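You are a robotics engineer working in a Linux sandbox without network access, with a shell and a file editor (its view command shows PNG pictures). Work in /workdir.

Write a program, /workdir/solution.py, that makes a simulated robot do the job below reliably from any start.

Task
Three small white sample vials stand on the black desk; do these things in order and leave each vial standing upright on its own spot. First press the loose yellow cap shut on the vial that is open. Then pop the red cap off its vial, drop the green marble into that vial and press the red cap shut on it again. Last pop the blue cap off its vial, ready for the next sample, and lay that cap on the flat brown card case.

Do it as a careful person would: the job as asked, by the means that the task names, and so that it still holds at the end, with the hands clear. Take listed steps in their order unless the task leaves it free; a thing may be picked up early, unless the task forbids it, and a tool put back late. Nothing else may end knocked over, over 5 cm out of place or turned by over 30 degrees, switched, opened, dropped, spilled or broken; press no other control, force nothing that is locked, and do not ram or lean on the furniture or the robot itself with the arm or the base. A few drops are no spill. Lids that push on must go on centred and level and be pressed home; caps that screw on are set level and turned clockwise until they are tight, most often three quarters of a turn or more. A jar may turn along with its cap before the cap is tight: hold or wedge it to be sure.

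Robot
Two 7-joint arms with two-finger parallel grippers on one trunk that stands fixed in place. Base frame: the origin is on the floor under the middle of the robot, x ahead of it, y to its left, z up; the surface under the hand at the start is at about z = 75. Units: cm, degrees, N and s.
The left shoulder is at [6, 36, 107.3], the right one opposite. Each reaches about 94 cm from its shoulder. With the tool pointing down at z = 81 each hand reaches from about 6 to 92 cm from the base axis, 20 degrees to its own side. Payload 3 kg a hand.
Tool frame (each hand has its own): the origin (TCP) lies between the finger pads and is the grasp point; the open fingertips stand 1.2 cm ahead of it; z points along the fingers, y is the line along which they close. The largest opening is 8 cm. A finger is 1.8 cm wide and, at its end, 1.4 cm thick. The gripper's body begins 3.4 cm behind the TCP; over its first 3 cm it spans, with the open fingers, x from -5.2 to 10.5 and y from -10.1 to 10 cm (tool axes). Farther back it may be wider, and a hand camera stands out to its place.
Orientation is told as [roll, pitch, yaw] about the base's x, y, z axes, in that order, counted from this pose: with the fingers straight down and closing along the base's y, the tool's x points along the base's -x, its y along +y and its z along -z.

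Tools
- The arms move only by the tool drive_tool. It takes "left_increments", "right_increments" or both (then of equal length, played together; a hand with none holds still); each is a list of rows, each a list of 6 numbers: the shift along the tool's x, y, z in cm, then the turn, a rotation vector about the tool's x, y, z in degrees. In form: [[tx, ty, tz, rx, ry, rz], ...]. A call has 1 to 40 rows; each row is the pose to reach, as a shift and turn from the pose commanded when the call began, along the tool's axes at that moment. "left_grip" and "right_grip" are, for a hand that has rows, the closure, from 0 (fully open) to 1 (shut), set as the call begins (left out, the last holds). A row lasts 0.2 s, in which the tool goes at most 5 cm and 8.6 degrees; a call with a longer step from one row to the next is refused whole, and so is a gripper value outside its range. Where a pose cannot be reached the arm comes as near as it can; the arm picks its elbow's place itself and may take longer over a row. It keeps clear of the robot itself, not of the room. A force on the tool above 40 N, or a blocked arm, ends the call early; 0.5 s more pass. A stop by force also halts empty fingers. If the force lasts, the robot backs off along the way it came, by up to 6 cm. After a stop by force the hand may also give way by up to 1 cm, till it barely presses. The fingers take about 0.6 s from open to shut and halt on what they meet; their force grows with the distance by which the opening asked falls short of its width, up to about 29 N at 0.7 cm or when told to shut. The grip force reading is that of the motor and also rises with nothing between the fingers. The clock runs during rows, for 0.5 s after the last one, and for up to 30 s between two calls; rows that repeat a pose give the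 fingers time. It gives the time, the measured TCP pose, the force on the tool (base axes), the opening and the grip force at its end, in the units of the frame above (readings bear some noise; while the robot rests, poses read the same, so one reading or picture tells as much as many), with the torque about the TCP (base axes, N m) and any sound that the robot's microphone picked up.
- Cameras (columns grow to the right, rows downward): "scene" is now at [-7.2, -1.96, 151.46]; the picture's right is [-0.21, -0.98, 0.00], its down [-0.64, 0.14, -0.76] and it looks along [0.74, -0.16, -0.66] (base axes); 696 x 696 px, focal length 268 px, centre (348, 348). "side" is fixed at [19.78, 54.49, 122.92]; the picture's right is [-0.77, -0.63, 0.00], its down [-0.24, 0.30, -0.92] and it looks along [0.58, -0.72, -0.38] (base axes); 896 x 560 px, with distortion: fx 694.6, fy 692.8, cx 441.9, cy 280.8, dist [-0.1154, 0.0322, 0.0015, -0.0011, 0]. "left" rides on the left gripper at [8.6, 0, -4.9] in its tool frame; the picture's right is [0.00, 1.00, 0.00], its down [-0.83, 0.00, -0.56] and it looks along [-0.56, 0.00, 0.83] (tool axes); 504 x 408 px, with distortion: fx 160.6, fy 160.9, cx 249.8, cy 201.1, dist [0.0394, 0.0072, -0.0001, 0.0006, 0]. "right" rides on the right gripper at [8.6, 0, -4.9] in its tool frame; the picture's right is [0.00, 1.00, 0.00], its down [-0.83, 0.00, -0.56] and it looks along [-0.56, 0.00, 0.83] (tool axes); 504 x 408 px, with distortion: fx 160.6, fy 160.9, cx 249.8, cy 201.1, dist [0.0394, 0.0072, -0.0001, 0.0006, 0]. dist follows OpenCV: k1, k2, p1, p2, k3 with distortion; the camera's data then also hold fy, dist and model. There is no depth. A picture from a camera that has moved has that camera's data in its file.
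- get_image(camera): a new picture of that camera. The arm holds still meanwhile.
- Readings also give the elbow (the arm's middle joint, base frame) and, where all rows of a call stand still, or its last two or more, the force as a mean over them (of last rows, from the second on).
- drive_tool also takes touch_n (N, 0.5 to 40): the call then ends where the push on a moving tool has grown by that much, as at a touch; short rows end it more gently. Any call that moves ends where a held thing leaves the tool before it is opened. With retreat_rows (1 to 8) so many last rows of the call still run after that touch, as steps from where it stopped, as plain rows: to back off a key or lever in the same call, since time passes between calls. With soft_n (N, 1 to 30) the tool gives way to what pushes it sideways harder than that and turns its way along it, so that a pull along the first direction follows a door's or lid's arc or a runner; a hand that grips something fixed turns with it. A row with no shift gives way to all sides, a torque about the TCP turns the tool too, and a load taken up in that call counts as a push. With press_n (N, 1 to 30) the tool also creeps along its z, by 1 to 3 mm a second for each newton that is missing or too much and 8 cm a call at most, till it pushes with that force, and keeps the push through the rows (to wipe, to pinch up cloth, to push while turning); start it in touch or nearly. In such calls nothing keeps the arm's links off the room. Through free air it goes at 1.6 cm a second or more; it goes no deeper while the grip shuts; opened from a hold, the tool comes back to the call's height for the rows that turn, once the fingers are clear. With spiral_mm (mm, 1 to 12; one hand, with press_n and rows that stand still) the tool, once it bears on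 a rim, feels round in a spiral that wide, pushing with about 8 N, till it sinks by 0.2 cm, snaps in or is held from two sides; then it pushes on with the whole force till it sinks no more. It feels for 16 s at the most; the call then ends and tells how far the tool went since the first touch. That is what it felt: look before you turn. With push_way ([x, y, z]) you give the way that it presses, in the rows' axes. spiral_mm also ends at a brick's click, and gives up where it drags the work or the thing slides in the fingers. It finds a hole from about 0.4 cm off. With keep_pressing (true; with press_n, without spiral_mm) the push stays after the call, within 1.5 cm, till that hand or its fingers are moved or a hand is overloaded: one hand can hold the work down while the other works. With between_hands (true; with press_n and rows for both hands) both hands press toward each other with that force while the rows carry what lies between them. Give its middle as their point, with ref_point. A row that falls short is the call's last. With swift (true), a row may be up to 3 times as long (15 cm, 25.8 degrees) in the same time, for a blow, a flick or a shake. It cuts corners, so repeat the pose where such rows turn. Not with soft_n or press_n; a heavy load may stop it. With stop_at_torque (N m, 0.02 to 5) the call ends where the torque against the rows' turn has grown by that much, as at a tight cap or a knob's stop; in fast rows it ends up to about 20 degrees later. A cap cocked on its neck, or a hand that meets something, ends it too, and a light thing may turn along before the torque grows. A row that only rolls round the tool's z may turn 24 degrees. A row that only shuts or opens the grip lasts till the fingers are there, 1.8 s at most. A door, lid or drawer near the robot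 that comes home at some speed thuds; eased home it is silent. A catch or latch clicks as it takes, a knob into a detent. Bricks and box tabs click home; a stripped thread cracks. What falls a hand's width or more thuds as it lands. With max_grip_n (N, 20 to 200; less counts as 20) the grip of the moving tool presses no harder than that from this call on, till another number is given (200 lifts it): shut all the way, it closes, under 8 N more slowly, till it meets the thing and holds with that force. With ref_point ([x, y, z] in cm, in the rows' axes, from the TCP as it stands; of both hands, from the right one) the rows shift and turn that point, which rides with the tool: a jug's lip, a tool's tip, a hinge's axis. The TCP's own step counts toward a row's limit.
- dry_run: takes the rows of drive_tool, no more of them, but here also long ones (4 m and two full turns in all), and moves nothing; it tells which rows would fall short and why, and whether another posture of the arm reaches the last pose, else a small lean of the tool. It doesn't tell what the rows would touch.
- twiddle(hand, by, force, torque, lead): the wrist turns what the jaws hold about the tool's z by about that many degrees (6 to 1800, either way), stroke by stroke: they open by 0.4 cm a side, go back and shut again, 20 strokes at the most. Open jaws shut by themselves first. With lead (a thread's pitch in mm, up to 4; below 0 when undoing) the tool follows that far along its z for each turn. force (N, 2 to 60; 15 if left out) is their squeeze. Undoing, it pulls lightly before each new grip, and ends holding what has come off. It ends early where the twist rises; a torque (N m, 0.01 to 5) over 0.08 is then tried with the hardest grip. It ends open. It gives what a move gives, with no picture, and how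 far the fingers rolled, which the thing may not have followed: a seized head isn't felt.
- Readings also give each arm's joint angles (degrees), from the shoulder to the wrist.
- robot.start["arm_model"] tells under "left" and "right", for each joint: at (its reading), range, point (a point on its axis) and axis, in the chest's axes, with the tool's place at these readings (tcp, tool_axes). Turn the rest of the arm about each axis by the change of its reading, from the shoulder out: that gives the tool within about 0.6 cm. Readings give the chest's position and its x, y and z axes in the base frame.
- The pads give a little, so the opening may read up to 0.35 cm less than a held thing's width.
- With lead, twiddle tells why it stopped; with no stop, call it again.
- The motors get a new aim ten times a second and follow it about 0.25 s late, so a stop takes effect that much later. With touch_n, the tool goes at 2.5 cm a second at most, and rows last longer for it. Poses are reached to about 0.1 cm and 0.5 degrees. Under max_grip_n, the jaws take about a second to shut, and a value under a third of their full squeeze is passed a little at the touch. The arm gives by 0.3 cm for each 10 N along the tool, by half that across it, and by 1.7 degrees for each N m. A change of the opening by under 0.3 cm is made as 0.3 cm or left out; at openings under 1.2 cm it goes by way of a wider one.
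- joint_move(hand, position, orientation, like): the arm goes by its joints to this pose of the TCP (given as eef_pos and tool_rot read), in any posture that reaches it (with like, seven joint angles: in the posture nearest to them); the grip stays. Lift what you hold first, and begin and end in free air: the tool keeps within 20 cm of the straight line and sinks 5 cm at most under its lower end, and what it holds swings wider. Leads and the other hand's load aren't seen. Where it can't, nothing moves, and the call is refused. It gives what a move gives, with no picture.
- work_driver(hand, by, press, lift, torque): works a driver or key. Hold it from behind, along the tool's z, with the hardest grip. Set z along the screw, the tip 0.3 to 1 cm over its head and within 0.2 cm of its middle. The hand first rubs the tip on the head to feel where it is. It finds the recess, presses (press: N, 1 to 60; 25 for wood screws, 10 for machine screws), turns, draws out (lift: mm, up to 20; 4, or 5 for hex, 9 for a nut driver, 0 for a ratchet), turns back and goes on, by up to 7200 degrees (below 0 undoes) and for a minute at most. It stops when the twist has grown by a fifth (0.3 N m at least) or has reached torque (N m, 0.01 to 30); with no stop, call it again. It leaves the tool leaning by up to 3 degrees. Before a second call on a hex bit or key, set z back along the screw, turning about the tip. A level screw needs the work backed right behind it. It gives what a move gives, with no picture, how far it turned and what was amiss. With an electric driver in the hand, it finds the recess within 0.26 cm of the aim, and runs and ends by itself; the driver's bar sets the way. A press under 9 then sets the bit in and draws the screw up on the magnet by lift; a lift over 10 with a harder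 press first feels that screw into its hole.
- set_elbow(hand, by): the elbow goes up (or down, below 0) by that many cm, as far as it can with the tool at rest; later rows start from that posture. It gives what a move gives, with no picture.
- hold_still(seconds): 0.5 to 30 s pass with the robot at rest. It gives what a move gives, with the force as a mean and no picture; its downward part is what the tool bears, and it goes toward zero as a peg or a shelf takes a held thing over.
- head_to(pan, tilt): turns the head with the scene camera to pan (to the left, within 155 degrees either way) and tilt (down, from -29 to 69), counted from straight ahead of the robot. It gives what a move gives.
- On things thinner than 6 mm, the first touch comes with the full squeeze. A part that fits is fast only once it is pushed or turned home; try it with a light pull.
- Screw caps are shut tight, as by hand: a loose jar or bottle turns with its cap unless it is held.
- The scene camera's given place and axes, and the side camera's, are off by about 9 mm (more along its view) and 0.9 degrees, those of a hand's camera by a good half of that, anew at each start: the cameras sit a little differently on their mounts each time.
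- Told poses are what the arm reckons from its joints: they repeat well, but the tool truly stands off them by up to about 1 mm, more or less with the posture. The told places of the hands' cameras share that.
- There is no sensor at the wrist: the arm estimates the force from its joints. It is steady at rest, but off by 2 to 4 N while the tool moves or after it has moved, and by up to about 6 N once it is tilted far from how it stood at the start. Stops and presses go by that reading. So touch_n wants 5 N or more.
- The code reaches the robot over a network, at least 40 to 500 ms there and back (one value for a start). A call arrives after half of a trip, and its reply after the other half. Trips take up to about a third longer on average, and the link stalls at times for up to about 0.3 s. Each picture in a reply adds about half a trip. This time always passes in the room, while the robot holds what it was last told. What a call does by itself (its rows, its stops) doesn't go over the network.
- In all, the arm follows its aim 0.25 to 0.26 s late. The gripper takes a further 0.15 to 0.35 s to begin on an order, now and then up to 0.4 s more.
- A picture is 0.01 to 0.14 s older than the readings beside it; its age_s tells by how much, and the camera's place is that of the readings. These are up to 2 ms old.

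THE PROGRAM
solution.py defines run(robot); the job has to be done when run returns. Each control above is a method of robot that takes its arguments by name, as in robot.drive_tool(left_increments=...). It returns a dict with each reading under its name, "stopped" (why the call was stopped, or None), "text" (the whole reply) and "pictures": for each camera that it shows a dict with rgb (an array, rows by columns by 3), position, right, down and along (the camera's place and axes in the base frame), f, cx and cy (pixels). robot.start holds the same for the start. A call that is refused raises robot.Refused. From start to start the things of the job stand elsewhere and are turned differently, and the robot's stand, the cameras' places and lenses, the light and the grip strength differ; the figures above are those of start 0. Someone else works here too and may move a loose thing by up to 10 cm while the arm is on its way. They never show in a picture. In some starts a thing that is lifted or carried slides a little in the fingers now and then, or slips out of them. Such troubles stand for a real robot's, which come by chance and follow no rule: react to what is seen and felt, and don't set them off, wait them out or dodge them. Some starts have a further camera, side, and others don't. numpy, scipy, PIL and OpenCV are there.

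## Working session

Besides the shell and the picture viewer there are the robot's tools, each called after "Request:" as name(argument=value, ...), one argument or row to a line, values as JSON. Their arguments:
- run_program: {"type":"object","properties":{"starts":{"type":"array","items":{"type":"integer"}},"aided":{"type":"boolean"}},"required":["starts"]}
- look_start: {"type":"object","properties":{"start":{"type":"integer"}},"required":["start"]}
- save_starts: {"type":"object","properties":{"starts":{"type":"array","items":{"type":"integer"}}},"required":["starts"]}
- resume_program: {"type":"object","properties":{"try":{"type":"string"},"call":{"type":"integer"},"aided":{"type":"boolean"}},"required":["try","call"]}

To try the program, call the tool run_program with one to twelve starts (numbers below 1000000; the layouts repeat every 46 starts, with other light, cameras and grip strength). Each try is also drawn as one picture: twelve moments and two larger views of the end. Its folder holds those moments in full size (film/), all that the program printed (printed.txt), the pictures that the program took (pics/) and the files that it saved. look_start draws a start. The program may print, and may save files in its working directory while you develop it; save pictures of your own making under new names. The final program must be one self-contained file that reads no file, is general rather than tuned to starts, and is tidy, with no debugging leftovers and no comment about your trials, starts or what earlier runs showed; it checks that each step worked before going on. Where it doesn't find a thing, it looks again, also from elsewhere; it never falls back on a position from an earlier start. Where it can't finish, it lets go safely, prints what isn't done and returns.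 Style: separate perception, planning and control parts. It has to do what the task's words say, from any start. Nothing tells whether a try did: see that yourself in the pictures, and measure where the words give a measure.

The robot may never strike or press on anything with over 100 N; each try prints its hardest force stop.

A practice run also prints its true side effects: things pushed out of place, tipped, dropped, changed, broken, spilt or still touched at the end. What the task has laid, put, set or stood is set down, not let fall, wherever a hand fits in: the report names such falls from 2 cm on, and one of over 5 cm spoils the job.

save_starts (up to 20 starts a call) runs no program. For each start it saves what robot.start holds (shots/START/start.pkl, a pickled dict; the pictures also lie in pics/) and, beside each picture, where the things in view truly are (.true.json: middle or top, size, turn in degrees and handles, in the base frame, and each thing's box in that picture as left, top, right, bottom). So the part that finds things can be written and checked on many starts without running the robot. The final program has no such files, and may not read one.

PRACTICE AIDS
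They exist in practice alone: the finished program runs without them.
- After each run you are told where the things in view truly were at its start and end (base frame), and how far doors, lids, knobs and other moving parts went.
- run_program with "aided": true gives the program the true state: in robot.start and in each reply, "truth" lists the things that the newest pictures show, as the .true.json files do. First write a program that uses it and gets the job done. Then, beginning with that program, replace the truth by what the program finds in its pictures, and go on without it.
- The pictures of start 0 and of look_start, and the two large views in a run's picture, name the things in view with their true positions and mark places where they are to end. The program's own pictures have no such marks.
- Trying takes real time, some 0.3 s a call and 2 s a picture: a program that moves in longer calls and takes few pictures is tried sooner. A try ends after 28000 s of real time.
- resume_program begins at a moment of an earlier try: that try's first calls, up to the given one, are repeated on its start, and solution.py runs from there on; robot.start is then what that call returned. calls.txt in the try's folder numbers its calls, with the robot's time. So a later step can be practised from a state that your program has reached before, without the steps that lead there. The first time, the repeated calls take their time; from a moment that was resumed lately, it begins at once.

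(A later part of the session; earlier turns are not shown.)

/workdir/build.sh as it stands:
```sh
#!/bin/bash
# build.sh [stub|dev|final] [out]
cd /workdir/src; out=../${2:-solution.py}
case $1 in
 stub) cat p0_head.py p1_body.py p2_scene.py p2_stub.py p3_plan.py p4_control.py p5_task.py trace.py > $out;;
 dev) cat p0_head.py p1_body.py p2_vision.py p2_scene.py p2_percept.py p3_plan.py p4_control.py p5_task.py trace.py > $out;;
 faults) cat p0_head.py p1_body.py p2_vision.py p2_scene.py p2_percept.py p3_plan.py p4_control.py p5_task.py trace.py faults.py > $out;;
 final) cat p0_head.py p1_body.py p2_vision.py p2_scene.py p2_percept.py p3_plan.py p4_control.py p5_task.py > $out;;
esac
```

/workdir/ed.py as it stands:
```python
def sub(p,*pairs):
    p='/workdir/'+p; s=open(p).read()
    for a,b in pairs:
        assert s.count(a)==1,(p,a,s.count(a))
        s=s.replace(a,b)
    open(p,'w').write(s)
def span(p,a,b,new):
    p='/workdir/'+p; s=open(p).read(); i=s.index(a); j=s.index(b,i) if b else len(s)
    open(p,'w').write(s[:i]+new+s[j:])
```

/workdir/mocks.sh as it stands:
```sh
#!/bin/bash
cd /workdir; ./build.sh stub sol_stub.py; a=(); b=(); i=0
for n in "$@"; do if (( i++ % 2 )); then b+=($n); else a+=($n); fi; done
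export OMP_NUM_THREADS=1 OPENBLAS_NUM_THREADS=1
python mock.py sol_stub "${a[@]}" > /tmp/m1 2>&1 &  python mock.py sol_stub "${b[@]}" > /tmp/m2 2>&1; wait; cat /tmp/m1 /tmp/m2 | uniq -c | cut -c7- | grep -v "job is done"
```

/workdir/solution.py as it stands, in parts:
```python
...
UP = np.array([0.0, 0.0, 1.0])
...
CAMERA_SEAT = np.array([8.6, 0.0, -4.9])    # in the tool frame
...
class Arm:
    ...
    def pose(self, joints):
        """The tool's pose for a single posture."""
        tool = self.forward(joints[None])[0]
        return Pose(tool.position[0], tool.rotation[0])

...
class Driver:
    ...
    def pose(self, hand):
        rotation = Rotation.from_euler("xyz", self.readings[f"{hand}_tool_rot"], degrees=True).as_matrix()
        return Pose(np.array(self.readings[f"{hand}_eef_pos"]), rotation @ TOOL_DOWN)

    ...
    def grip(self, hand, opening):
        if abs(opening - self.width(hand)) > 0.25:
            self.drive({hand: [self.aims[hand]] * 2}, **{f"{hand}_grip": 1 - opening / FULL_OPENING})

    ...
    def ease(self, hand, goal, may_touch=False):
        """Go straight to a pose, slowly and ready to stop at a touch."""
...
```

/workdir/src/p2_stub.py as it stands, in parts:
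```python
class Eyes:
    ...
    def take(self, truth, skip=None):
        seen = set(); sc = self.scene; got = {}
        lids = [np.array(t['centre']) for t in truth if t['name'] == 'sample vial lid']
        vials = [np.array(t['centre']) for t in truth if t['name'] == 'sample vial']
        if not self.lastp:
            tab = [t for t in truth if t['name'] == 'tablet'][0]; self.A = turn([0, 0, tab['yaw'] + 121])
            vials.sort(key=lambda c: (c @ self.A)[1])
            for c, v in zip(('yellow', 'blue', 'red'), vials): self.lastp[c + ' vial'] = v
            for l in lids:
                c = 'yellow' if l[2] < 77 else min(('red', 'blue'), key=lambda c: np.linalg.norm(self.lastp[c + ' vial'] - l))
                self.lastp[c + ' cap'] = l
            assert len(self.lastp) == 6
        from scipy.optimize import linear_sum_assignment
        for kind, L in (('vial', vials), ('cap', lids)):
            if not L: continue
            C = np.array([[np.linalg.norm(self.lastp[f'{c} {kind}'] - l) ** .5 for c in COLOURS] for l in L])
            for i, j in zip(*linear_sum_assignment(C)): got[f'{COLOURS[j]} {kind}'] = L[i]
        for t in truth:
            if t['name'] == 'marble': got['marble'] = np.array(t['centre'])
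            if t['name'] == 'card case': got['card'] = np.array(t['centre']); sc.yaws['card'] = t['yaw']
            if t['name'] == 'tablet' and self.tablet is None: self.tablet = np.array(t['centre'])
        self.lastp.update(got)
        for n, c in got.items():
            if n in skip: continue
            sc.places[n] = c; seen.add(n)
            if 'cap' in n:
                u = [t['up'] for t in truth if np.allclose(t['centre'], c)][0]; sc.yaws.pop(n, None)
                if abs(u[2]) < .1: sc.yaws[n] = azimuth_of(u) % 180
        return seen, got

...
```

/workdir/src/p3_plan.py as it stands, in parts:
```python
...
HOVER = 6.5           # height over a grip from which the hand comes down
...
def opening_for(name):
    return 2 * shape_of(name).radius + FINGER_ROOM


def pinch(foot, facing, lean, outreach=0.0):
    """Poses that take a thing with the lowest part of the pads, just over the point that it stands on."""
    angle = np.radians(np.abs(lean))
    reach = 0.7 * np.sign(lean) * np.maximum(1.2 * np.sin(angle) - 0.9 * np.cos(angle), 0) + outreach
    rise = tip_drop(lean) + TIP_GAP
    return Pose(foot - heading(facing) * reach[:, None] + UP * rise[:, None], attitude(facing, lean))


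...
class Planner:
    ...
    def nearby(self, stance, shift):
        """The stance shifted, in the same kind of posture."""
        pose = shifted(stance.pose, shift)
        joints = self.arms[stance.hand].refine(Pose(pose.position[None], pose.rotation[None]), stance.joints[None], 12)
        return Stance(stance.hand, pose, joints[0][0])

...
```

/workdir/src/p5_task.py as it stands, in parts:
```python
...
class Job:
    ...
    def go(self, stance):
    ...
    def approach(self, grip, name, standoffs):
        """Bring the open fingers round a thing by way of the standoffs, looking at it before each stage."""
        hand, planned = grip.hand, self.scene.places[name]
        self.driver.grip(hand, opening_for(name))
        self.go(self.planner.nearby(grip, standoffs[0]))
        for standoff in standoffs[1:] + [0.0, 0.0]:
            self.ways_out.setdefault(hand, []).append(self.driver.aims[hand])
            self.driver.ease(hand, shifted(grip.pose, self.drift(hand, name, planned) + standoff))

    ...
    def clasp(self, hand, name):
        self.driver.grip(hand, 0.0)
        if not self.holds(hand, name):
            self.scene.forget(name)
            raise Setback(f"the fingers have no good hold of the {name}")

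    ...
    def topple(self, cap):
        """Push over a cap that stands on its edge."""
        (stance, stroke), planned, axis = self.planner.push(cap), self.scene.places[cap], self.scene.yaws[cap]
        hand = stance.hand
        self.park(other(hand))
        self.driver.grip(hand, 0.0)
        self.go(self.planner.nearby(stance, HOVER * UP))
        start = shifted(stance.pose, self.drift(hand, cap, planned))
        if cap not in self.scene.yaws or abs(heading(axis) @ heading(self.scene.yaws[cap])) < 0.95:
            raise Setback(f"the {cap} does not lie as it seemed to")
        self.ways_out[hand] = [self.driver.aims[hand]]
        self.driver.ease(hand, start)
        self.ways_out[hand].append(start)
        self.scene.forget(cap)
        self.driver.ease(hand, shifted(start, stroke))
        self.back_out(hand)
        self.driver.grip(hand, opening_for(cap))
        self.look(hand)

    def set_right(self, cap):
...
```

```bash
cd /workdir && sed -i 's/if abs(u\[2\]) < .1: sc.yaws/if abs(u[2]) < .3: sc.yaws/' src/p2_stub.py && FLIP=red ./mocks.sh 0 32 5 35 2>&1 | cut -c1-700; ./build.sh faults
```

```text
1 --- 0 marble [89.2 16.4 75.8] card [86.1 -0.8 75.6]
2 Setback: the red cap did not snap shut.
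1 pick r(-44,24); put r(-78,24); h7; pop l(-80,58) r(85,64); put r(107,33); h6; pick l(29,48); put l(57,44); h7; pick l(136,0); put l(129,0); h4; put l(136,-12); h4; pick l(40,24); put l(57,24); h5; put l(54,24); h5; pick r(38,44); put r(141,-33); NOFERRY; push r(-3,12); pick l(39,12); put l(33,12); h6; pop l(-45,58) r(120,64); put r(42,51); put r(42,51); h8
1 calls 370 robot time 478.5 cpu 88
1     {'self': (17.2, 'r', 38), 'tablet': (2.2, 'r', 'open_vial/set_down/go', 447), 'helmet': (1.8, 'l', 'open_vial', 151), 'monitor': (2.0, 'r', 'open_vial/set_down/go', 444)} []
1     cap on card [ 0.  -1.4  1.1] vial tilt 0.0 shift 0.00
1 --- 5 marble [83.4 15.3 75.8] card [ 81.5 -11.   75.6]
2 Setback: the red cap did not snap shut.
1 pick r(-98,33); put r(-119,33); h7; pop l(-85,58) r(85,64); put r(42,42); h6; pick l(39,46); put l(40,46); h7; pick r(54,33); put r(71,33); h5; put r(54,39); h5; pick r(54,39); put r(47,39); h7; put r(54,39); h7; pick l(158,-33); put l(-63,48); NOFERRY; push l(153,-12); pick l(-74,33); put l(-92,33); h7; pop l(-45,58) r(120,64); put r(-36,51); put r(-36,51); h6
1 calls 364 robot time 471.7 cpu 87
1     {'self': (17.9, 'l', 16), 'tablet': (3.7, 'r', 'open_vial/go', 377), 'helmet': (0.5, 'l', 'close_vial/set_down/go', 314), 'monitor': (2.2, 'r', 'open_vial', 424)} []
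1     cap on card [ 0.  -0.   1.1] vial tilt 0.0 shift 0.00
1 --- 32 marble [68.2 -3.7 75.8] card [86.5 14.3 75.6]
2 Setback: the red cap did not snap shut.
1 pick l(-102,33); put l(-118,33); h7; pop l(-95,58) r(75,64); put r(34,46); h6; pick l(153,0); put l(151,0); h2; pick r(121,12); put r(127,12); h6; put r(133,0); h4; pick l(124,12); put l(151,12); h2; put l(136,0); h2; pick r(-131,-33); put r(58,48); h2; push l(148,-12); pick r(-26,42); put r(-5,42); h7; pop l(-45,58) r(120,64); put r(44,42); h6; pick l(51,33); put l(27,42); h5
1 calls 402 robot time 525.5 cpu 110
1     {'self': (12.3, 'r', 417), 'tablet': (2.2, 'r', 'open_vial/set_down/go', 472), 'helmet': (1.0, 'l', 'open_vial', 135), 'monitor': (2.2, 'r', 'open_vial', 467)} []
1     cap on card [-0.  -0.   1.1] vial tilt 0.0 shift 0.00
1 --- 35 marble [62.7 70.  75.8] card [49.3 67.9 75.6]
2 Setback: the red cap did not snap shut.
1 pick l(-60,33); put l(-78,33); h7; put r(-7,48); pop l(-155,52) r(15,70) l(-145,52); h4; h4; put r(-7,51); h6; pick l(61,46); put l(91,46); h7; pick l(-109,24); put l(-137,24); h8; put l(-141,24); h7; pick l(-153,33); put l(-161,33); h7; put l(-153,33); h5; pick l(-153,48); put l(146,-33); h4; push l(-154,0); pick l(-165,24); put l(175,24); h3; pop r(35,58) l(-130,64); put l(114,48); put l(114,48); h8
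1 calls 359 robot time 454.8 cpu 123
1     {'self': (1.9, 'r', 119), 'tablet': (2.2, 'l', 'close_vial', 226), 'helmet': (9.6, 'l', 'open_vial/set_down', 443), 'monitor': (1.6, 'l', 'open_vial/set_down/go', 432)} []
1     cap on card [-0.  -0.   1.1] vial tilt 0.0 shift 0.08
```

```bash
cd /workdir && ./build.sh faults && python -c "import ast;ast.parse(open('solution.py').read())" && grep -c "def topple" solution.py
```

```text
1
```

Request:
run_program(
  starts=[0,32],
  aided=true,
)

```text
start 0: the program ran to its end; ended at 600 s after 359 calls; force stops 0; side effects: none; picture: runs/028_start0/film.png
truly, at the start (base frame, cm): sample vial middle [66.5, -8.5, 77.0], turned -135.0 degrees; sample vial middle [75.0, 9.9, 77.0], turned -135.0 degrees; marble middle [89.2, 16.4, 75.8], turned 146.0 degrees; sample top [75.0, 9.9, 75.4], turned -135.0 degrees; sample vial middle [67.5, 1.8, 77.0], turned -135.0 degrees; card case middle [86.1, -0.8, 75.6], turned -106.0 degrees; tablet wake button middle [49.2, -34.4, 94.9], slid to -0.0 (shut 0.0, open 0.3); tablet middle [50.1, -26.8, 85.1], turned -121.0 degrees; sample vial lid middle [75.0, 9.9, 79.5], turned -135.0 degrees; sample vial lid middle [67.5, 1.8, 79.5], turned -135.0 degrees; monitor middle [88.7, -21.6, 98.2], turned -137.0 degrees; skate helmet middle [89.4, 40.0, 81.7], turned -135.0 degrees; monitor power button middle [78.0, -23.4, 76.5], slid to -0.0 (shut 0.0, open 0.3); sample vial lid middle [75.0, -8.5, 75.4], turned -135.0 degrees
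truly, at the end (base frame, cm): sample vial middle [66.5, -8.5, 77.0], turned -135.0 degrees; sample vial middle [75.1, 9.9, 77.0], turned -136.0 degrees; marble middle [75.1, 9.9, 76.2], turned 170.0 degrees; sample top [75.1, 9.9, 75.4], turned -136.0 degrees; sample vial middle [67.4, 1.8, 77.0], turned -135.0 degrees; card case middle [86.1, -0.8, 75.6], turned -106.0 degrees; tablet wake button middle [49.2, -34.4, 94.9], slid to -0.0 (shut 0.0, open 0.3); tablet middle [50.1, -26.8, 85.1], turned -121.0 degrees; sample vial lid middle [66.5, -8.5, 79.5], turned -168.0 degrees
truly, parts that move: tablet wake button slides from 0 (shut) to 3 (open) mm: -0 at the start, -0 to -0 on the way, -0 at the end; monitor power button slides from 0 (shut) to 3 (open) mm: -0 at the start, -0 to -0 on the way, -0 at the end; computer backup button slides from 0 (shut) to 3 (open) mm: -0 at the start, -0 to -0 on the way, -0 at the end; computer power button slides from 0 (shut) to 3 (open) mm: -0 at the start, -0 to -0 on the way, -0 at the end
faults {'upend red'}
FAULT upend red
look 23 red cap on edge 24.0; lid tilt 97
look 24 red cap on edge 24.0
look 31 lid tilt 180
Setback: the red cap did not snap shut.
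look 37 red cap slid [ 0.    0.01 -0.33]
look 38 lid tilt 180
Setback: the red cap is not where it was.
Setback: the red cap is not where it was.
look 51 red cap on edge 144.0; lid tilt 97
look 52 red cap on edge 144.0
The job is done.
pick r(-44,24); put r(-77,24); h6; pop l(-80,58) r(85,64); put r(-145,-33); NOFERRY; push l(174,-12); pick l(29,48); put l(57,44); h6; pick l(29,42); put l(45,42); h7; put l(23,39); h7; pick l(-157,-33); pick l(143,-33); pick l(-157,-33); put l(-38,48); NOFERRY; push l(-23,33); pick l(-17,24); put l(-3,24); h7; pop l(-45,58) r(120,64); put r(42,51); put r(42,51); h8
calls 359 robot time 599.9 cpu 93

start 32: the program ran to its end; ended at 584 s after 348 calls; force stops 0; side effects: none; picture: runs/028_start32/film.png
truly, at the start (base frame, cm): sample vial middle [59.4, -8.5, 77.0], turned -135.0 degrees; sample vial middle [67.9, 9.9, 77.0], turned -135.0 degrees; marble middle [68.2, -3.7, 75.8], turned -138.0 degrees; sample top [67.9, 9.9, 75.4], turned -135.0 degrees; sample vial middle [60.5, 1.8, 77.0], turned -135.0 degrees; card case middle [86.5, 14.3, 75.6], turned -130.0 degrees; tablet wake button middle [42.1, -34.4, 94.9], slid to -0.0 (shut 0.0, open 0.3); tablet middle [43.0, -26.8, 85.1], turned -121.0 degrees; monitor middle [81.6, -21.6, 98.2], turned -137.0 degrees; monitor power button middle [71.0, -23.4, 76.5], slid to -0.0 (shut 0.0, open 0.3); sample vial lid middle [60.5, 1.8, 79.5], turned -135.0 degrees; sample vial lid middle [67.9, -8.5, 75.4], turned -135.0 degrees; sample vial lid middle [67.9, 9.9, 79.5], turned -135.0 degrees; skate helmet middle [82.4, 40.0, 81.7], turned -135.0 degrees; old phone middle [87.0, 38.9, 133.6], turned -120.0 degrees
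truly, at the end (base frame, cm): sample vial middle [59.3, -8.5, 77.0], turned -135.0 degrees; sample vial middle [67.7, 10.0, 77.0], turned -135.0 degrees; marble middle [67.7, 10.0, 76.2], turned -140.0 degrees; sample top [67.7, 10.0, 75.4], turned -135.0 degrees; sample vial middle [60.3, 1.8, 77.0], turned -135.0 degrees; card case middle [86.6, 14.3, 75.6], turned -130.0 degrees; tablet wake button middle [42.1, -34.4, 94.9], slid to -0.0 (shut 0.0, open 0.3); tablet middle [43.0, -26.8, 85.1], turned -121.0 degrees; monitor middle [81.6, -21.6, 98.2], turned -137.0 degrees; sample vial lid middle [59.3, -8.5, 79.5], turned -151.0 degrees; monitor power button middle [71.0, -23.4, 76.5], slid to -0.0 (shut 0.0, open 0.3); sample vial lid middle [67.7, 10.0, 79.5], turned -144.0 degrees
truly, parts that move: tablet wake button slides from 0 (shut) to 3 (open) mm: -0 at the start, -0 to -0 on the way, -0 at the end; monitor power button slides from 0 (shut) to 3 (open) mm: -0 at the start, -0 to -0 on the way, -0 at the end; computer backup button slides from 0 (shut) to 3 (open) mm: -0 at the start, -0 to -0 on the way, -0 at the end; computer power button slides from 0 (shut) to 3 (open) mm: -0 at the start, -0 to -0 on the way, -0 at the end
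faults {'upend red'}
FAULT upend red
call 115 open_vial/set_down2/set_down/carry2/carry/go/glide stopped in row 11 (right hand): the held thing left the tool; the commanded pose is now the measured one
Setback: a move was cut short (stopped in row 11 (right hand): the held thing left the tool; the commanded pose is now the measured one).
look 28 lid tilt 180
Setback: the red cap did not snap shut.
look 36 lid tilt 180
look 41 red cap on edge 156.0; lid tilt 97
look 42 red cap on edge 156.0
The job is done.
pick l(-102,33); put l(-118,33); h7; pop l(-95,58) r(75,64); put r(-143,-33); h6; pick l(153,0); put l(151,0); h2; pick l(161,12); put l(151,12); h6; put l(173,0); h4; pick r(110,48); put r(155,-33); h4; push l(147,-12); pick r(132,12); put r(127,12); h4; pop l(-45,58) r(120,64); put r(41,44); h8; pick l(51,33); put l(27,42); h5
calls 348 robot time 584.2 cpu 101
```

```bash
cd /workdir; grep -n "image" runs/028_start0/trace.txt | sed -n 38,54p | cut -c1-150; grep -A1 "image" runs/028_start0/trace.txt | grep -v "^--" | sed -n 77,104p | cut -c1-220; cat lk.py
```

```text
239:202 recover/set_down2/set_down/carry2/carry/spied/look image 37 left
246:208 recover/set_down2/set_down/let_go/spied/look image 38 left
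253:214 close2/close_vial/set_right/stand_on_edge/pick/approach/drift/spied/look image 39 left
256:216 close2/close_vial/set_right/stand_on_edge/pick/approach/drift/spied/look image 40 left
259:218 close2/close_vial/set_right/stand_on_edge/pick/approach/drift/spied/look image 41 left
262:220 recover/spied/look image 42 left
266:223 close2/close_vial/set_right/stand_on_edge/pick/approach/drift/spied/look image 43 left
269:225 close2/close_vial/set_right/stand_on_edge/pick/approach/drift/spied/look image 44 left
272:227 close2/close_vial/set_right/stand_on_edge/pick/approach/drift/spied/look image 45 left
275:229 recover/spied/look image 46 left
279:232 close2/close_vial/set_right/stand_on_edge/pick/approach/drift/spied/look image 47 left
282:234 close2/close_vial/set_right/stand_on_edge/pick/approach/drift/spied/look image 48 left
285:236 close2/close_vial/set_right/stand_on_edge/pick/approach/drift/spied/look image 49 left
296:246 close_vial/set_right/stand_on_edge/set_down2/set_down/carry2/carry/spied/look image 50 left
304:253 close2/close_vial/set_right/stand_on_edge/set_down2/set_down/let_go/spied/look image 51 left
315:263 close2/close_vial/set_right/topple/drift/spied/look image 52 left
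321:268 close2/close_vial/set_right/topple/spied/look image 53 left
208 recover/set_down2/set_down/let_go/spied/look image 38 left
    card [86.08 -0.9  75.6 ] red cap [84.77  8.72 75.45]
214 close2/close_vial/set_right/stand_on_edge/pick/approach/drift/spied/look image 39 left
    red cap [84.93  8.78 75.45]
216 close2/close_vial/set_right/stand_on_edge/pick/approach/drift/spied/look image 40 left
    red cap [84.92  8.75 75.45]
218 close2/close_vial/set_right/stand_on_edge/pick/approach/drift/spied/look image 41 left
   
220 recover/spied/look image 42 left
    red cap [84.88  8.78 75.45]
223 close2/close_vial/set_right/stand_on_edge/pick/approach/drift/spied/look image 43 left
    red cap [84.84  8.67 75.45]
225 close2/close_vial/set_right/stand_on_edge/pick/approach/drift/spied/look image 44 left
    red cap [84.92  8.6  75.45]
227 close2/close_vial/set_right/stand_on_edge/pick/approach/drift/spied/look image 45 left
   
229 recover/spied/look image 46 left
    red cap [84.85  8.67 75.45]
232 close2/close_vial/set_right/stand_on_edge/pick/approach/drift/spied/look image 47 left
    red cap [84.88  8.75 75.45]
234 close2/close_vial/set_right/stand_on_edge/pick/approach/drift/spied/look image 48 left
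    red cap [84.86  8.72 75.45]
236 close2/close_vial/set_right/stand_on_edge/pick/approach/drift/spied/look image 49 left
    red cap [84.9   8.7  75.45]
246 close_vial/set_right/stand_on_edge/set_down2/set_down/carry2/carry/spied/look image 50 left
    card [86.08 -0.9  75.6 ] load [0.63 0.   1.09]
253 close2/close_vial/set_right/stand_on_edge/set_down2/set_down/let_go/spied/look image 51 left
    card [86.08 -0.9  75.6 ] red cap [86.76  6.75 76.3 ]
import pickle,sys,numpy as np,cv2
# lk.py out cols scale gamma run:idx ...
out,cols,scale,gamma=sys.argv[1],int(sys.argv[2]),float(sys.argv[3]),float(sys.argv[4])
ims=[]
import glob
for a in sys.argv[5:]:
    r,ii=a.split(':')
    r=glob.glob(f'runs/{r}')[0]
    L=[]
    for p in ii.split(','):
        L+= list(range(int(p.split('-')[0]),int(p.split('-')[1])+1)) if '-' in p else [int(p)]
    for i in L:
        d=pickle.load(open(f'{r}/look{i:03d}.pkl','rb'))
        im=(255*(d['picture']['rgb']/255.)**gamma).astype(np.uint8)
        im=cv2.resize(im,None,fx=scale,fy=scale,interpolation=cv2.INTER_AREA if scale<1 else cv2.INTER_CUBIC)
        cv2.putText(im,f'{r[5:]} {i} {d["hand"][0]}',(3,12),0,.42,(255,255,0),1)
        ims.append(im)
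while len(ims)%cols: ims.append(ims[0]*0)
cv2.imwrite(out,np.vstack([np.hstack(ims[i:i+cols]) for i in range(0,len(ims),cols)])[...,::-1])
```

```bash
cd /workdir && python lk.py v/a.png 3 1 0.7 028_start0:40,41,45,48,49,52 && cat src/p2_vision.py | sed -n 1,190p
```

```text
# ======================================================================================
# Perception
# ======================================================================================

# ---- pictures ----

def mounted(told, mount):
    """A camera's true pose from its told one and its mount's error: a shift, then a rotation vector."""
    return Pose(told.position + told.rotation @ mount[:3], told.rotation @ turn(mount[3:]))


def hit_plane(origins, rays, height):
    """Where falling rays reach a height."""
    return origins + rays * ((height - origins[..., 2]) / np.minimum(rays[..., 2], -1e-3))[..., None]


class View:
    """A picture and the geometry of its camera."""

    def __init__(self, source, picture, mount):
        self.source = source
        self.rgb = picture["rgb"].astype(np.float32)
        self.told = Pose(picture["position"], np.column_stack([picture["right"], picture["down"], picture["along"]]))
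        self.camera = mounted(self.told, mount)
        self.focus = np.array([picture["f"], picture.get("fy", picture["f"])])
        self.centre = np.array([picture["cx"], picture["cy"]])
        self.distortion = picture.get("dist", np.zeros(5))

    def distort(self, slopes):
        (k1, k2, p1, p2, k3), x, y = self.distortion, slopes[..., 0], slopes[..., 1]
        square = np.minimum(x * x + y * y, 5.0)
        radial = 1 + square * (k1 + square * (k2 + square * k3))
        return np.stack([x * radial + 2 * p1 * x * y + p2 * (square + 2 * x * x),
                         y * radial + 2 * p2 * x * y + p1 * (square + 2 * y * y)], axis=-1)

    def project(self, points):
        local = (points - self.camera.position) @ self.camera.rotation
        slopes = np.where(local[..., 2:] > 0, local[..., :2] / np.maximum(local[..., 2:], 1e-3), 9.0)
        return self.distort(np.clip(slopes, -9, 9)) * self.focus + self.centre

    def on_plane(self, pixel, height):
        """The point at a height that the pixel shows."""
        wanted = slopes = (pixel - self.centre) / self.focus
        for _ in range(10):
            slopes = slopes + 0.7 * (wanted - self.distort(slopes))
        return hit_plane(self.camera.position, self.camera.rotation @ np.append(slopes, 1.0), height)

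    def resolution(self, point):
        """The size of a pixel at a point."""
        return np.linalg.norm(point - self.camera.position) / self.focus[0]


def sample(image, pixels):
    """A one-channel image's values at the pixels; NaN outside it."""
    return map_coordinates(image, pixels.reshape(-1, 2).T[::-1], order=1, cval=np.nan).reshape(pixels.shape[:-1])


# ---- coloured things, by their outlines ----

HUES = {"yellow cap": 51.0, "red cap": -1.0, "blue cap": 219.0, "marble": 124.0}
NORMALS = heading(np.arange(0.0, 360.0, 10.0))[:, :2]
CIRCLE = heading(np.arange(0.0, 360.0, 15.0))
OUTLINES = {    # points on the surfaces, about the centres
    "cap": np.vstack([CIRCLE * radius + UP * height for radius, height in ((1.26, -0.45), (1.28, 0.3), (1.15, 0.45))]),
    "marble": np.vstack([0.8 * (CIRCLE * np.cos(angle) + UP * np.sin(angle)) for angle in np.linspace(-1.5, 1.5, 13)]),
}

Finding = namedtuple("Finding", "centre merit yaw", defaults=[None])


def chroma(rgb, hue):
    """The colours' strength along a hue and across it."""
    angles = np.radians(hue - np.array([0, 120, 240], np.float32))
    return rgb @ np.cos(angles), rgb @ np.sin(angles)


def hue_mask(rgb, hue, spread, saturation):
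    along, across = chroma(rgb, hue)
    return ((along > saturation * rgb.max(axis=-1) + 2.5) & (np.abs(across) < spread * along + 1.5)).astype(np.uint8)


def patches(view, hue):
    """For each patch of the hue, how far it extends in the picture along each of the NORMALS.

    A thing tints what is round it and has shaded sides, so patches are cut out at several strengths of colour.
    """
    smooth = cv2.GaussianBlur(view.rgb, (0, 0), 0.7)
    mask, strength, found = hue_mask(smooth, hue, 0.3, 0.2), chroma(smooth, hue)[0], []
    for least in (0, 7, 14, 28):
        for border in cv2.findContours(mask & (strength > least), cv2.RETR_EXTERNAL, cv2.CHAIN_APPROX_NONE)[0]:
            if 8 <= cv2.contourArea(border) <= 12000:
                extents = sharp_extents(strength, border[:, 0].astype(float))
                if all(np.abs(extents - known).max() > 0.7 for known in found):
                    found.append(extents)
    return found


def sharp_extents(strength, border):
    """A patch's extents to a fraction of a pixel: where its colour fades fastest near its rough border."""
    reach = border @ NORMALS.T
    nearness = np.exp(3 * (reach - reach.max(axis=0)))
    tips = nearness.T @ border / nearness.sum(axis=0)[:, None]
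    offsets = np.arange(-2.5, 2.6, 0.25)
    profiles = np.nan_to_num(sample(strength, tips[:, None] + offsets[:, None] * NORMALS[:, None]))
    fading = np.maximum(profiles[:, :-1] - profiles[:, 1:], 1e-3) ** 2
    return np.sum(tips * NORMALS, axis=1) + fading @ (offsets[:-1] + 0.125) / fading.sum(axis=1)


def patch_centre(extents):
    return 2 * extents @ NORMALS / len(NORMALS)


def fit_outline(view, extents, outline, height):
    """Fit a shape whose centre is at a known height to a patch, part of which may be hidden.

    The merit is the share of the shape's outline that the patch bears out, less where the patch overflows it.
    """
    pixel = patch_centre(extents)
    design = np.column_stack([NORMALS, np.ones(len(NORMALS))])
    for leeway in (4.0, 2.0, 1.5, 1.0, 1.0, 1.0):
        expected = (view.project(view.on_plane(pixel, height) + outline) @ NORMALS.T).max(axis=0)
        tolerance, excess = 0.3 + 0.025 * expected.mean(), extents - expected
        weights = 1 / (1 + (np.minimum(excess, 0) / (leeway * tolerance)) ** 2)
        step = np.linalg.lstsq(np.vstack([design * weights[:, None], [0, 0, 2]]), np.append(excess * weights, 0),
                               rcond=None)[0]
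        pixel = pixel + step[:2]
    errors = (excess - NORMALS @ step[:2] - np.clip(step[2], -tolerance, tolerance)) / tolerance
    return Finding(view.on_plane(pixel, height), np.mean(np.exp(-errors ** 2 / 4) - (errors > 3)))


def find_coloured(view, name, rests):
    """Every way in which a patch could show the thing. A rest is a height of its centre, its outline and its yaw."""
    findings = []
    for extents in patches(view, HUES[name]):
        for height, outline, yaw in rests:
            radius = extents.mean() * view.resolution(view.on_plane(patch_centre(extents), height))
            if 0.4 < radius / shape_of(name).radius < 2.0:
                findings.append(fit_outline(view, extents, outline, height)._replace(yaw=yaw))
    return findings


def green_inside(view, mouth):
    """Whether something green lies in the vial with this mouth, judged against the white of its rim."""
    smooth = cv2.GaussianBlur(view.rgb, (0, 0), 1.0)
    rings, leads = view.project(mouth + np.multiply.outer([0.25, 0.5, 0.75, RIM_RADIUS], CIRCLE)), []
    for rival in (smooth[..., 0], smooth[..., 2]):
        *inside, rim = sample((smooth[..., 1] - rival) / (smooth.mean(axis=2) + 8), rings)
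        leads.append(inside - np.median(rim))
    return np.percentile(np.min(leads, axis=0), 88) > 0.08


# ---- the card case, the mouth of a vial and the monitor, by the contrast along their edges ----

RIM_RADIUS = 1.1
MONITOR_SIZE = np.array([6.0, 66.0, 46.5])    # depth, width and height over the desk
SCREEN_RISE = 10.5    # from the desk to the lower edge of the monitor's screen


def own_hand_mask(view):
    """Where the picture of a hand's camera shows that hand, with its fingers wide open."""
    mask = np.zeros(view.rgb.shape[:2], np.uint8)
    rotation = view.told.rotation @ CAMERA_AXES.T
    for part in PALM[:2] + shanks(FULL_OPENING) + pads(FULL_OPENING):
        points = (box_edges([part._replace(half=part.half + 0.3)]) - CAMERA_SEAT) @ rotation.T + view.told.position
        cv2.fillConvexPoly(mask, cv2.convexHull(np.clip(view.project(points), -2000, 2000).astype(np.int32)), 1)
    return mask > 0


def top_view(view, image, points, slant):
    """What an image shows at the points of a level plane; NaN where it sees them at less than the slant, or not."""
    sight = view.camera.position - points
    steep = sight[..., 2] > np.sin(np.radians(slant)) * np.linalg.norm(sight, axis=-1)
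    return np.where(steep, sample(image, view.project(points)), np.nan)


def match_templates(images, contrast, around, reach, cell, templates, slant=30.0):
    """Slide templates over the level plane round a point; tells the points tried and each template's merit at each.

    A template is a list of probes, each the offsets of a point that should be bright and of others that should be
    darker. The merit nears 1 when all probes find differences well above the contrast, in every image that shows
    them; it is less where most of the images do not.
    """
    margin, size = int(np.abs(templates).max() / cell) + 2, 2 * int(reach / cell) + 1
    ticks = cell * (np.arange(size + 2 * margin) - size // 2 - margin)
    points = around + np.stack(np.meshgrid(ticks, ticks, [0.0], indexing="ij"), axis=-1)[:, :, 0]
    plans = np.array([top_view(view, image, points, slant) for view, image in images]) / contrast
    merits = np.zeros((len(templates), size, size), np.float32)
    for merit, probes in zip(merits, np.rint(templates[..., :2] / cell).astype(int) + margin):
```

View /workdir/v/a.png

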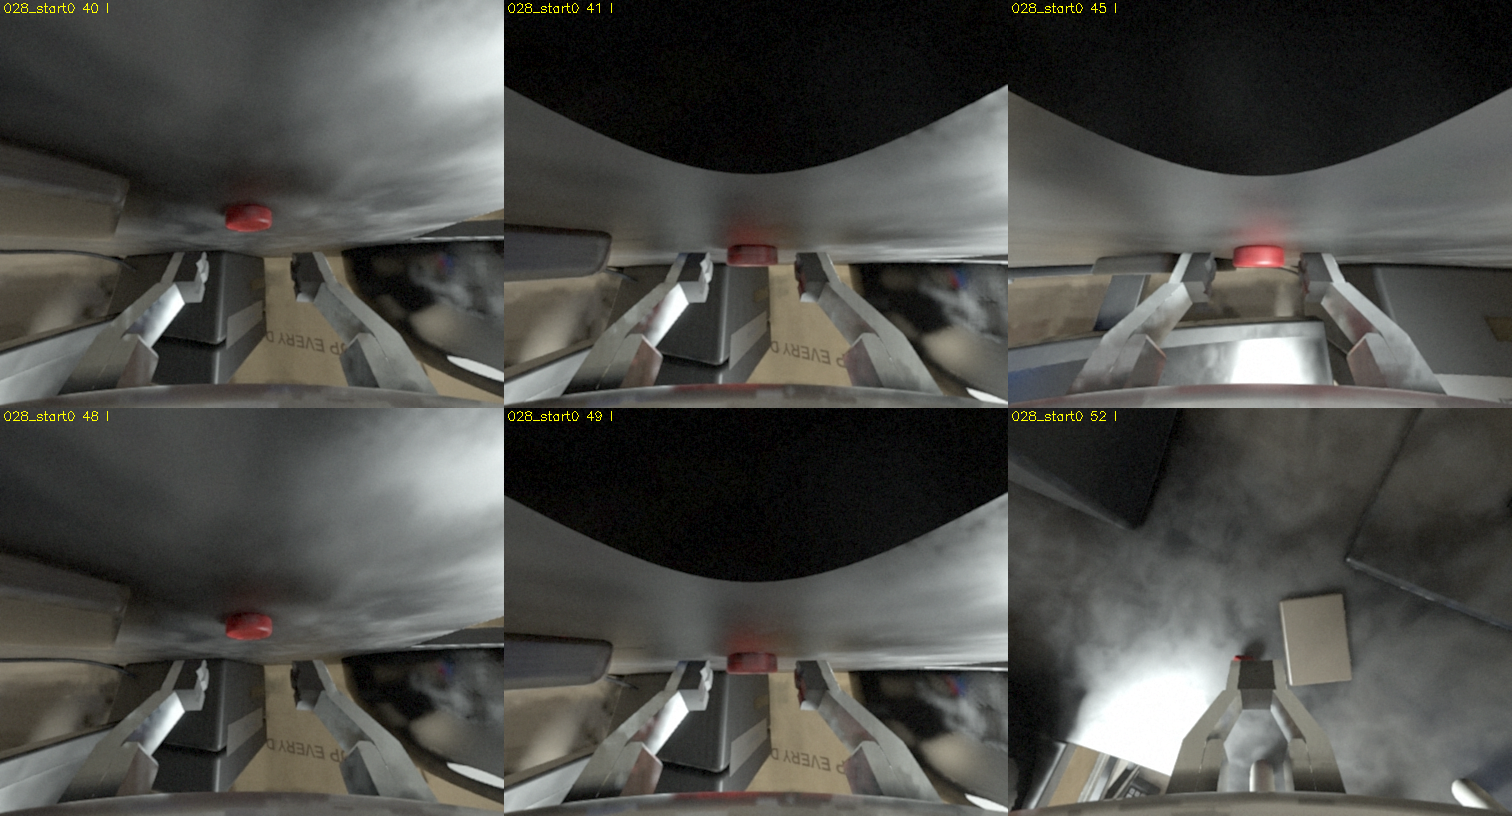

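```bash
cd /workdir && cat > /tmp/e.py <<'EOF'
from ed import *
P='src/p3_plan.py'; T='src/p5_task.py'
sub(T,
 ("""        for standoff in standoffs[1:] + [0.0, 0.0]:
""","""        last_correction = [0.0] if looks_down_on(grip.pose, planned) else []
        for standoff in standoffs[1:] + [0.0] + last_correction:
"""),
 ("""        self.driver.grip(hand, 0.0)
        self.go(self.planner.nearby(stance, HOVER * UP))
""","""        self.driver.grip(hand, opening_for(cap))
        self.go(self.planner.nearby(stance, HOVER * UP))
"""),
 ("""        self.ways_out[hand] = [self.driver.aims[hand]]
        self.driver.ease(hand, start)
""","""        self.driver.grip(hand, 0.0)
        self.ways_out[hand] = [self.driver.aims[hand]]
        self.driver.ease(hand, start)
"""))
span(P,"def pinch(","def pinch(",'''def looks_down_on(pose, point):
    """Whether the camera of a hand at this pose is high enough over a point to tell how far off it is."""
    return (pose.position + pose.rotation @ CAMERA_SEAT - point)[2] > 1.5


''')
EOF
PYTHONPATH=. python /tmp/e.py && ./build.sh final && awk 'length>120{print FILENAME": "FNR}' solution.py; python -m pyflakes solution.py 2>/dev/null || python - <<'EOF'
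import ast,re,collections
s=open('/workdir/solution.py').read(); t=ast.parse(s)
words=collections.Counter(re.findall(r'[A-Za-z_]\w*',s))
for n in ast.walk(t):
    names=[]
    if isinstance(n,(ast.FunctionDef,ast.ClassDef)): names=[n.name]
    elif isinstance(n,ast.alias): names=[n.asname or n.name]
    elif isinstance(n,ast.Name) and isinstance(n.ctx,ast.Store): names=[n.id]
    elif isinstance(n,ast.Attribute) and isinstance(n.ctx,ast.Store): names=[n.attr]
    elif isinstance(n,ast.arg): names=[n.arg]
    for x in names:
        if words[x]<2: print('unused',x)
EOF
wc -l solution.py; ./mocks.sh 1 7 12 39 2>&1 | cut -c1-300
```

```text
unused __missing__
1979 solution.py
1 --- 1 marble [70.8  0.9 75.8] card [77.6 -4.3 75.6]
1 pick r(-46,24); put r(-79,24); h7; pop l(-90,58) r(75,64); put r(-12,51); h8; pick r(132,33); put r(63,39); h5; pick l(76,12); put l(90,12); h8; pop l(-45,58) r(120,64); put r(54,51); put r(54,51); h6
1 calls 253 robot time 360.7 cpu 63
1     {'self': (14.0, 'l', 16), 'tablet': (2.1, 'r', 'open_vial/set_down/go', 330), 'helmet': (0.8, 'l', 'open_vial', 129), 'monitor': (2.0, 'r', 'open_vial/set_down/go', 330)} []
1     cap on card [-0.  -0.   1.1] vial tilt 0.0 shift 0.00
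1 --- 12 marble [91.4 11.3 75.8] card [77.8 10.6 75.6]
1 pick r(-46,24); put r(-79,24); h7; pop l(-70,58) r(90,64); put r(46,42); h6; pick l(-16,44); put l(-6,33); h7; pick r(46,39); put r(63,39); h7; pop l(-45,58) r(120,64); put r(63,44); put r(63,44); h8
1 calls 249 robot time 340.3 cpu 47
1     {'self': (18.5, 'r', 34), 'tablet': (3.4, 'r', 'close_vial', 85), 'helmet': (1.7, 'l', 'drop_marble', 203), 'monitor': (2.2, 'r', 'open_vial/set_down/go', 307)} []
1     cap on card [-1.5 -0.   1.1] vial tilt 0.0 shift 0.00
1 --- 7 marble [71.5 -3.3 75.8] card [87.5  9.1 75.6]
1 pick r(-44,24); put r(-78,24); h7; pop l(-90,58) r(75,64); put r(41,44); h6; pick l(95,0); put l(117,0); h2; pick l(42,42); put l(57,42); h7; pop l(-45,58) r(120,64); put r(17,46); put r(41,44); h8; pick l(42,42); put l(24,48); h5
1 calls 268 robot time 351.5 cpu 59
1     {'self': (18.0, 'r', 36), 'tablet': (2.1, 'r', 'open_vial/set_down/go', 298), 'helmet': (0.8, 'l', 'open_vial', 132), 'monitor': (2.2, 'r', 'open_vial/set_down/go', 295)} []
1     cap on card [0.  0.  1.1] vial tilt 0.0 shift 0.00
1 --- 39 marble [38.2 57.7 75.8] card [48.6 52.9 75.6]
1 pick l(-161,0); put l(-133,0); h2; put r(-5,48); pop l(-90,52) r(85,70) l(-105,52); h4; h4; put r(-5,51); NOFERRY; pick l(148,24); put l(124,24); h7; pick l(-106,24); put l(-44,24); h8; put r(-41,39); pop l(-130,52) r(50,64) l(-65,52); h6; h8; put r(46,48); h10; pick l(37,12); put l(52,12); h6
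1 calls 287 robot time 379.8 cpu 125
1     {'self': (1.8, 'r', 330), 'tablet': (1.4, 'r', 'lay_on_card/park/go', 330), 'helmet': (5.1, 'l', 'open_vial/park/go', 152), 'monitor': (6.5, 'l', 'close_vial/go', 68)} []
1     cap on card [-0.   0.   1.1] vial tilt 0.0 shift 0.08
```

```bash
cd /workdir && ./build.sh final && cp -r src src_bak9 && md5sum solution.py && grep -n "DEV\|pickle\|open(" solution.py; cat endcheck.py
```

```text
0c50b5201a9183e80bfb6cb76c8d6162  solution.py
"""endcheck.py glob : crops of the last hand pictures of each run, and the cap's place on the card measured in them"""
from replay import *
import json
def load(f):
    j=json.load(open(f[:-4]+'.json')); p={k:np.array(v) if isinstance(v,list) else v for k,v in j.items()}
    p['rgb']=cv2.imread(f)[...,::-1]; return View('left',p,np.zeros(6))
def crop(v,c,half,size):
    px=v.project(c); k=size/(2*half/v.resolution(c))
    M=np.array([[k,0,size/2-k*px[0]],[0,k,size/2-k*px[1]]])
    return cv2.warpAffine((255*(v.rgb/255)**.6).astype(np.uint8),M,(size,size),flags=cv2.INTER_CUBIC)
tiles=[]
for r in sorted(runs(sys.argv[1:]),key=lambda r:(r[5:8],startnum(r))):
    F=[f for f in sorted(glob.glob(r+'/pics/*.png')) if 'left' in f or 'right' in f]; V=[load(f) for f in F[-4:]]
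    last=V[-1]; near=[v for v in V if v.told.position[2]<100][-1:] or [last]
    def best(v,name,z): return max([f for f in find_coloured(v,name,[(z,OUTLINES['cap'],None)]) if 50<f.centre[0]<100 and abs(f.centre[1])<30],key=lambda f:f.merit,default=Finding(np.array([78.,0,76]),0))
    b=best(last,'blue cap',76.65); red=best(last,'red cap',79.45); y=best(last,'yellow cap',79.45); c=find_card([last],b.centre-UP*.45,6)
    print(r[5:],'blue cap on card at',((b.centre-c.centre)@turn([0,0,c.yaw]))[:2].round(1),'(card half 3.25, 4.5) merits %.2f %.2f'%(b.merit,c.merit),'red',red.centre[:2].round(1),'%.2f'%red.merit,'yellow',y.centre[:2].round(1),'%.2f'%y.merit)
    t=np.hstack([crop(near[0],best(near[0],'blue cap',76.65).centre,8,200),crop(last,(b.centre+red.centre+y.centre)/3,19,200)])
    cv2.putText(t,str(startnum(r)),(4,18),0,.6,(255,255,0),2); tiles.append(t)
while len(tiles)%3: tiles.append(tiles[0]*0)
cv2.imwrite('v/end.png',cv2.resize(np.vstack([np.hstack(tiles[i:i+3]) for i in range(0,len(tiles),3)]),None,fx=1.25,fy=1.25,interpolation=cv2.INTER_CUBIC)[...,::-1])
```

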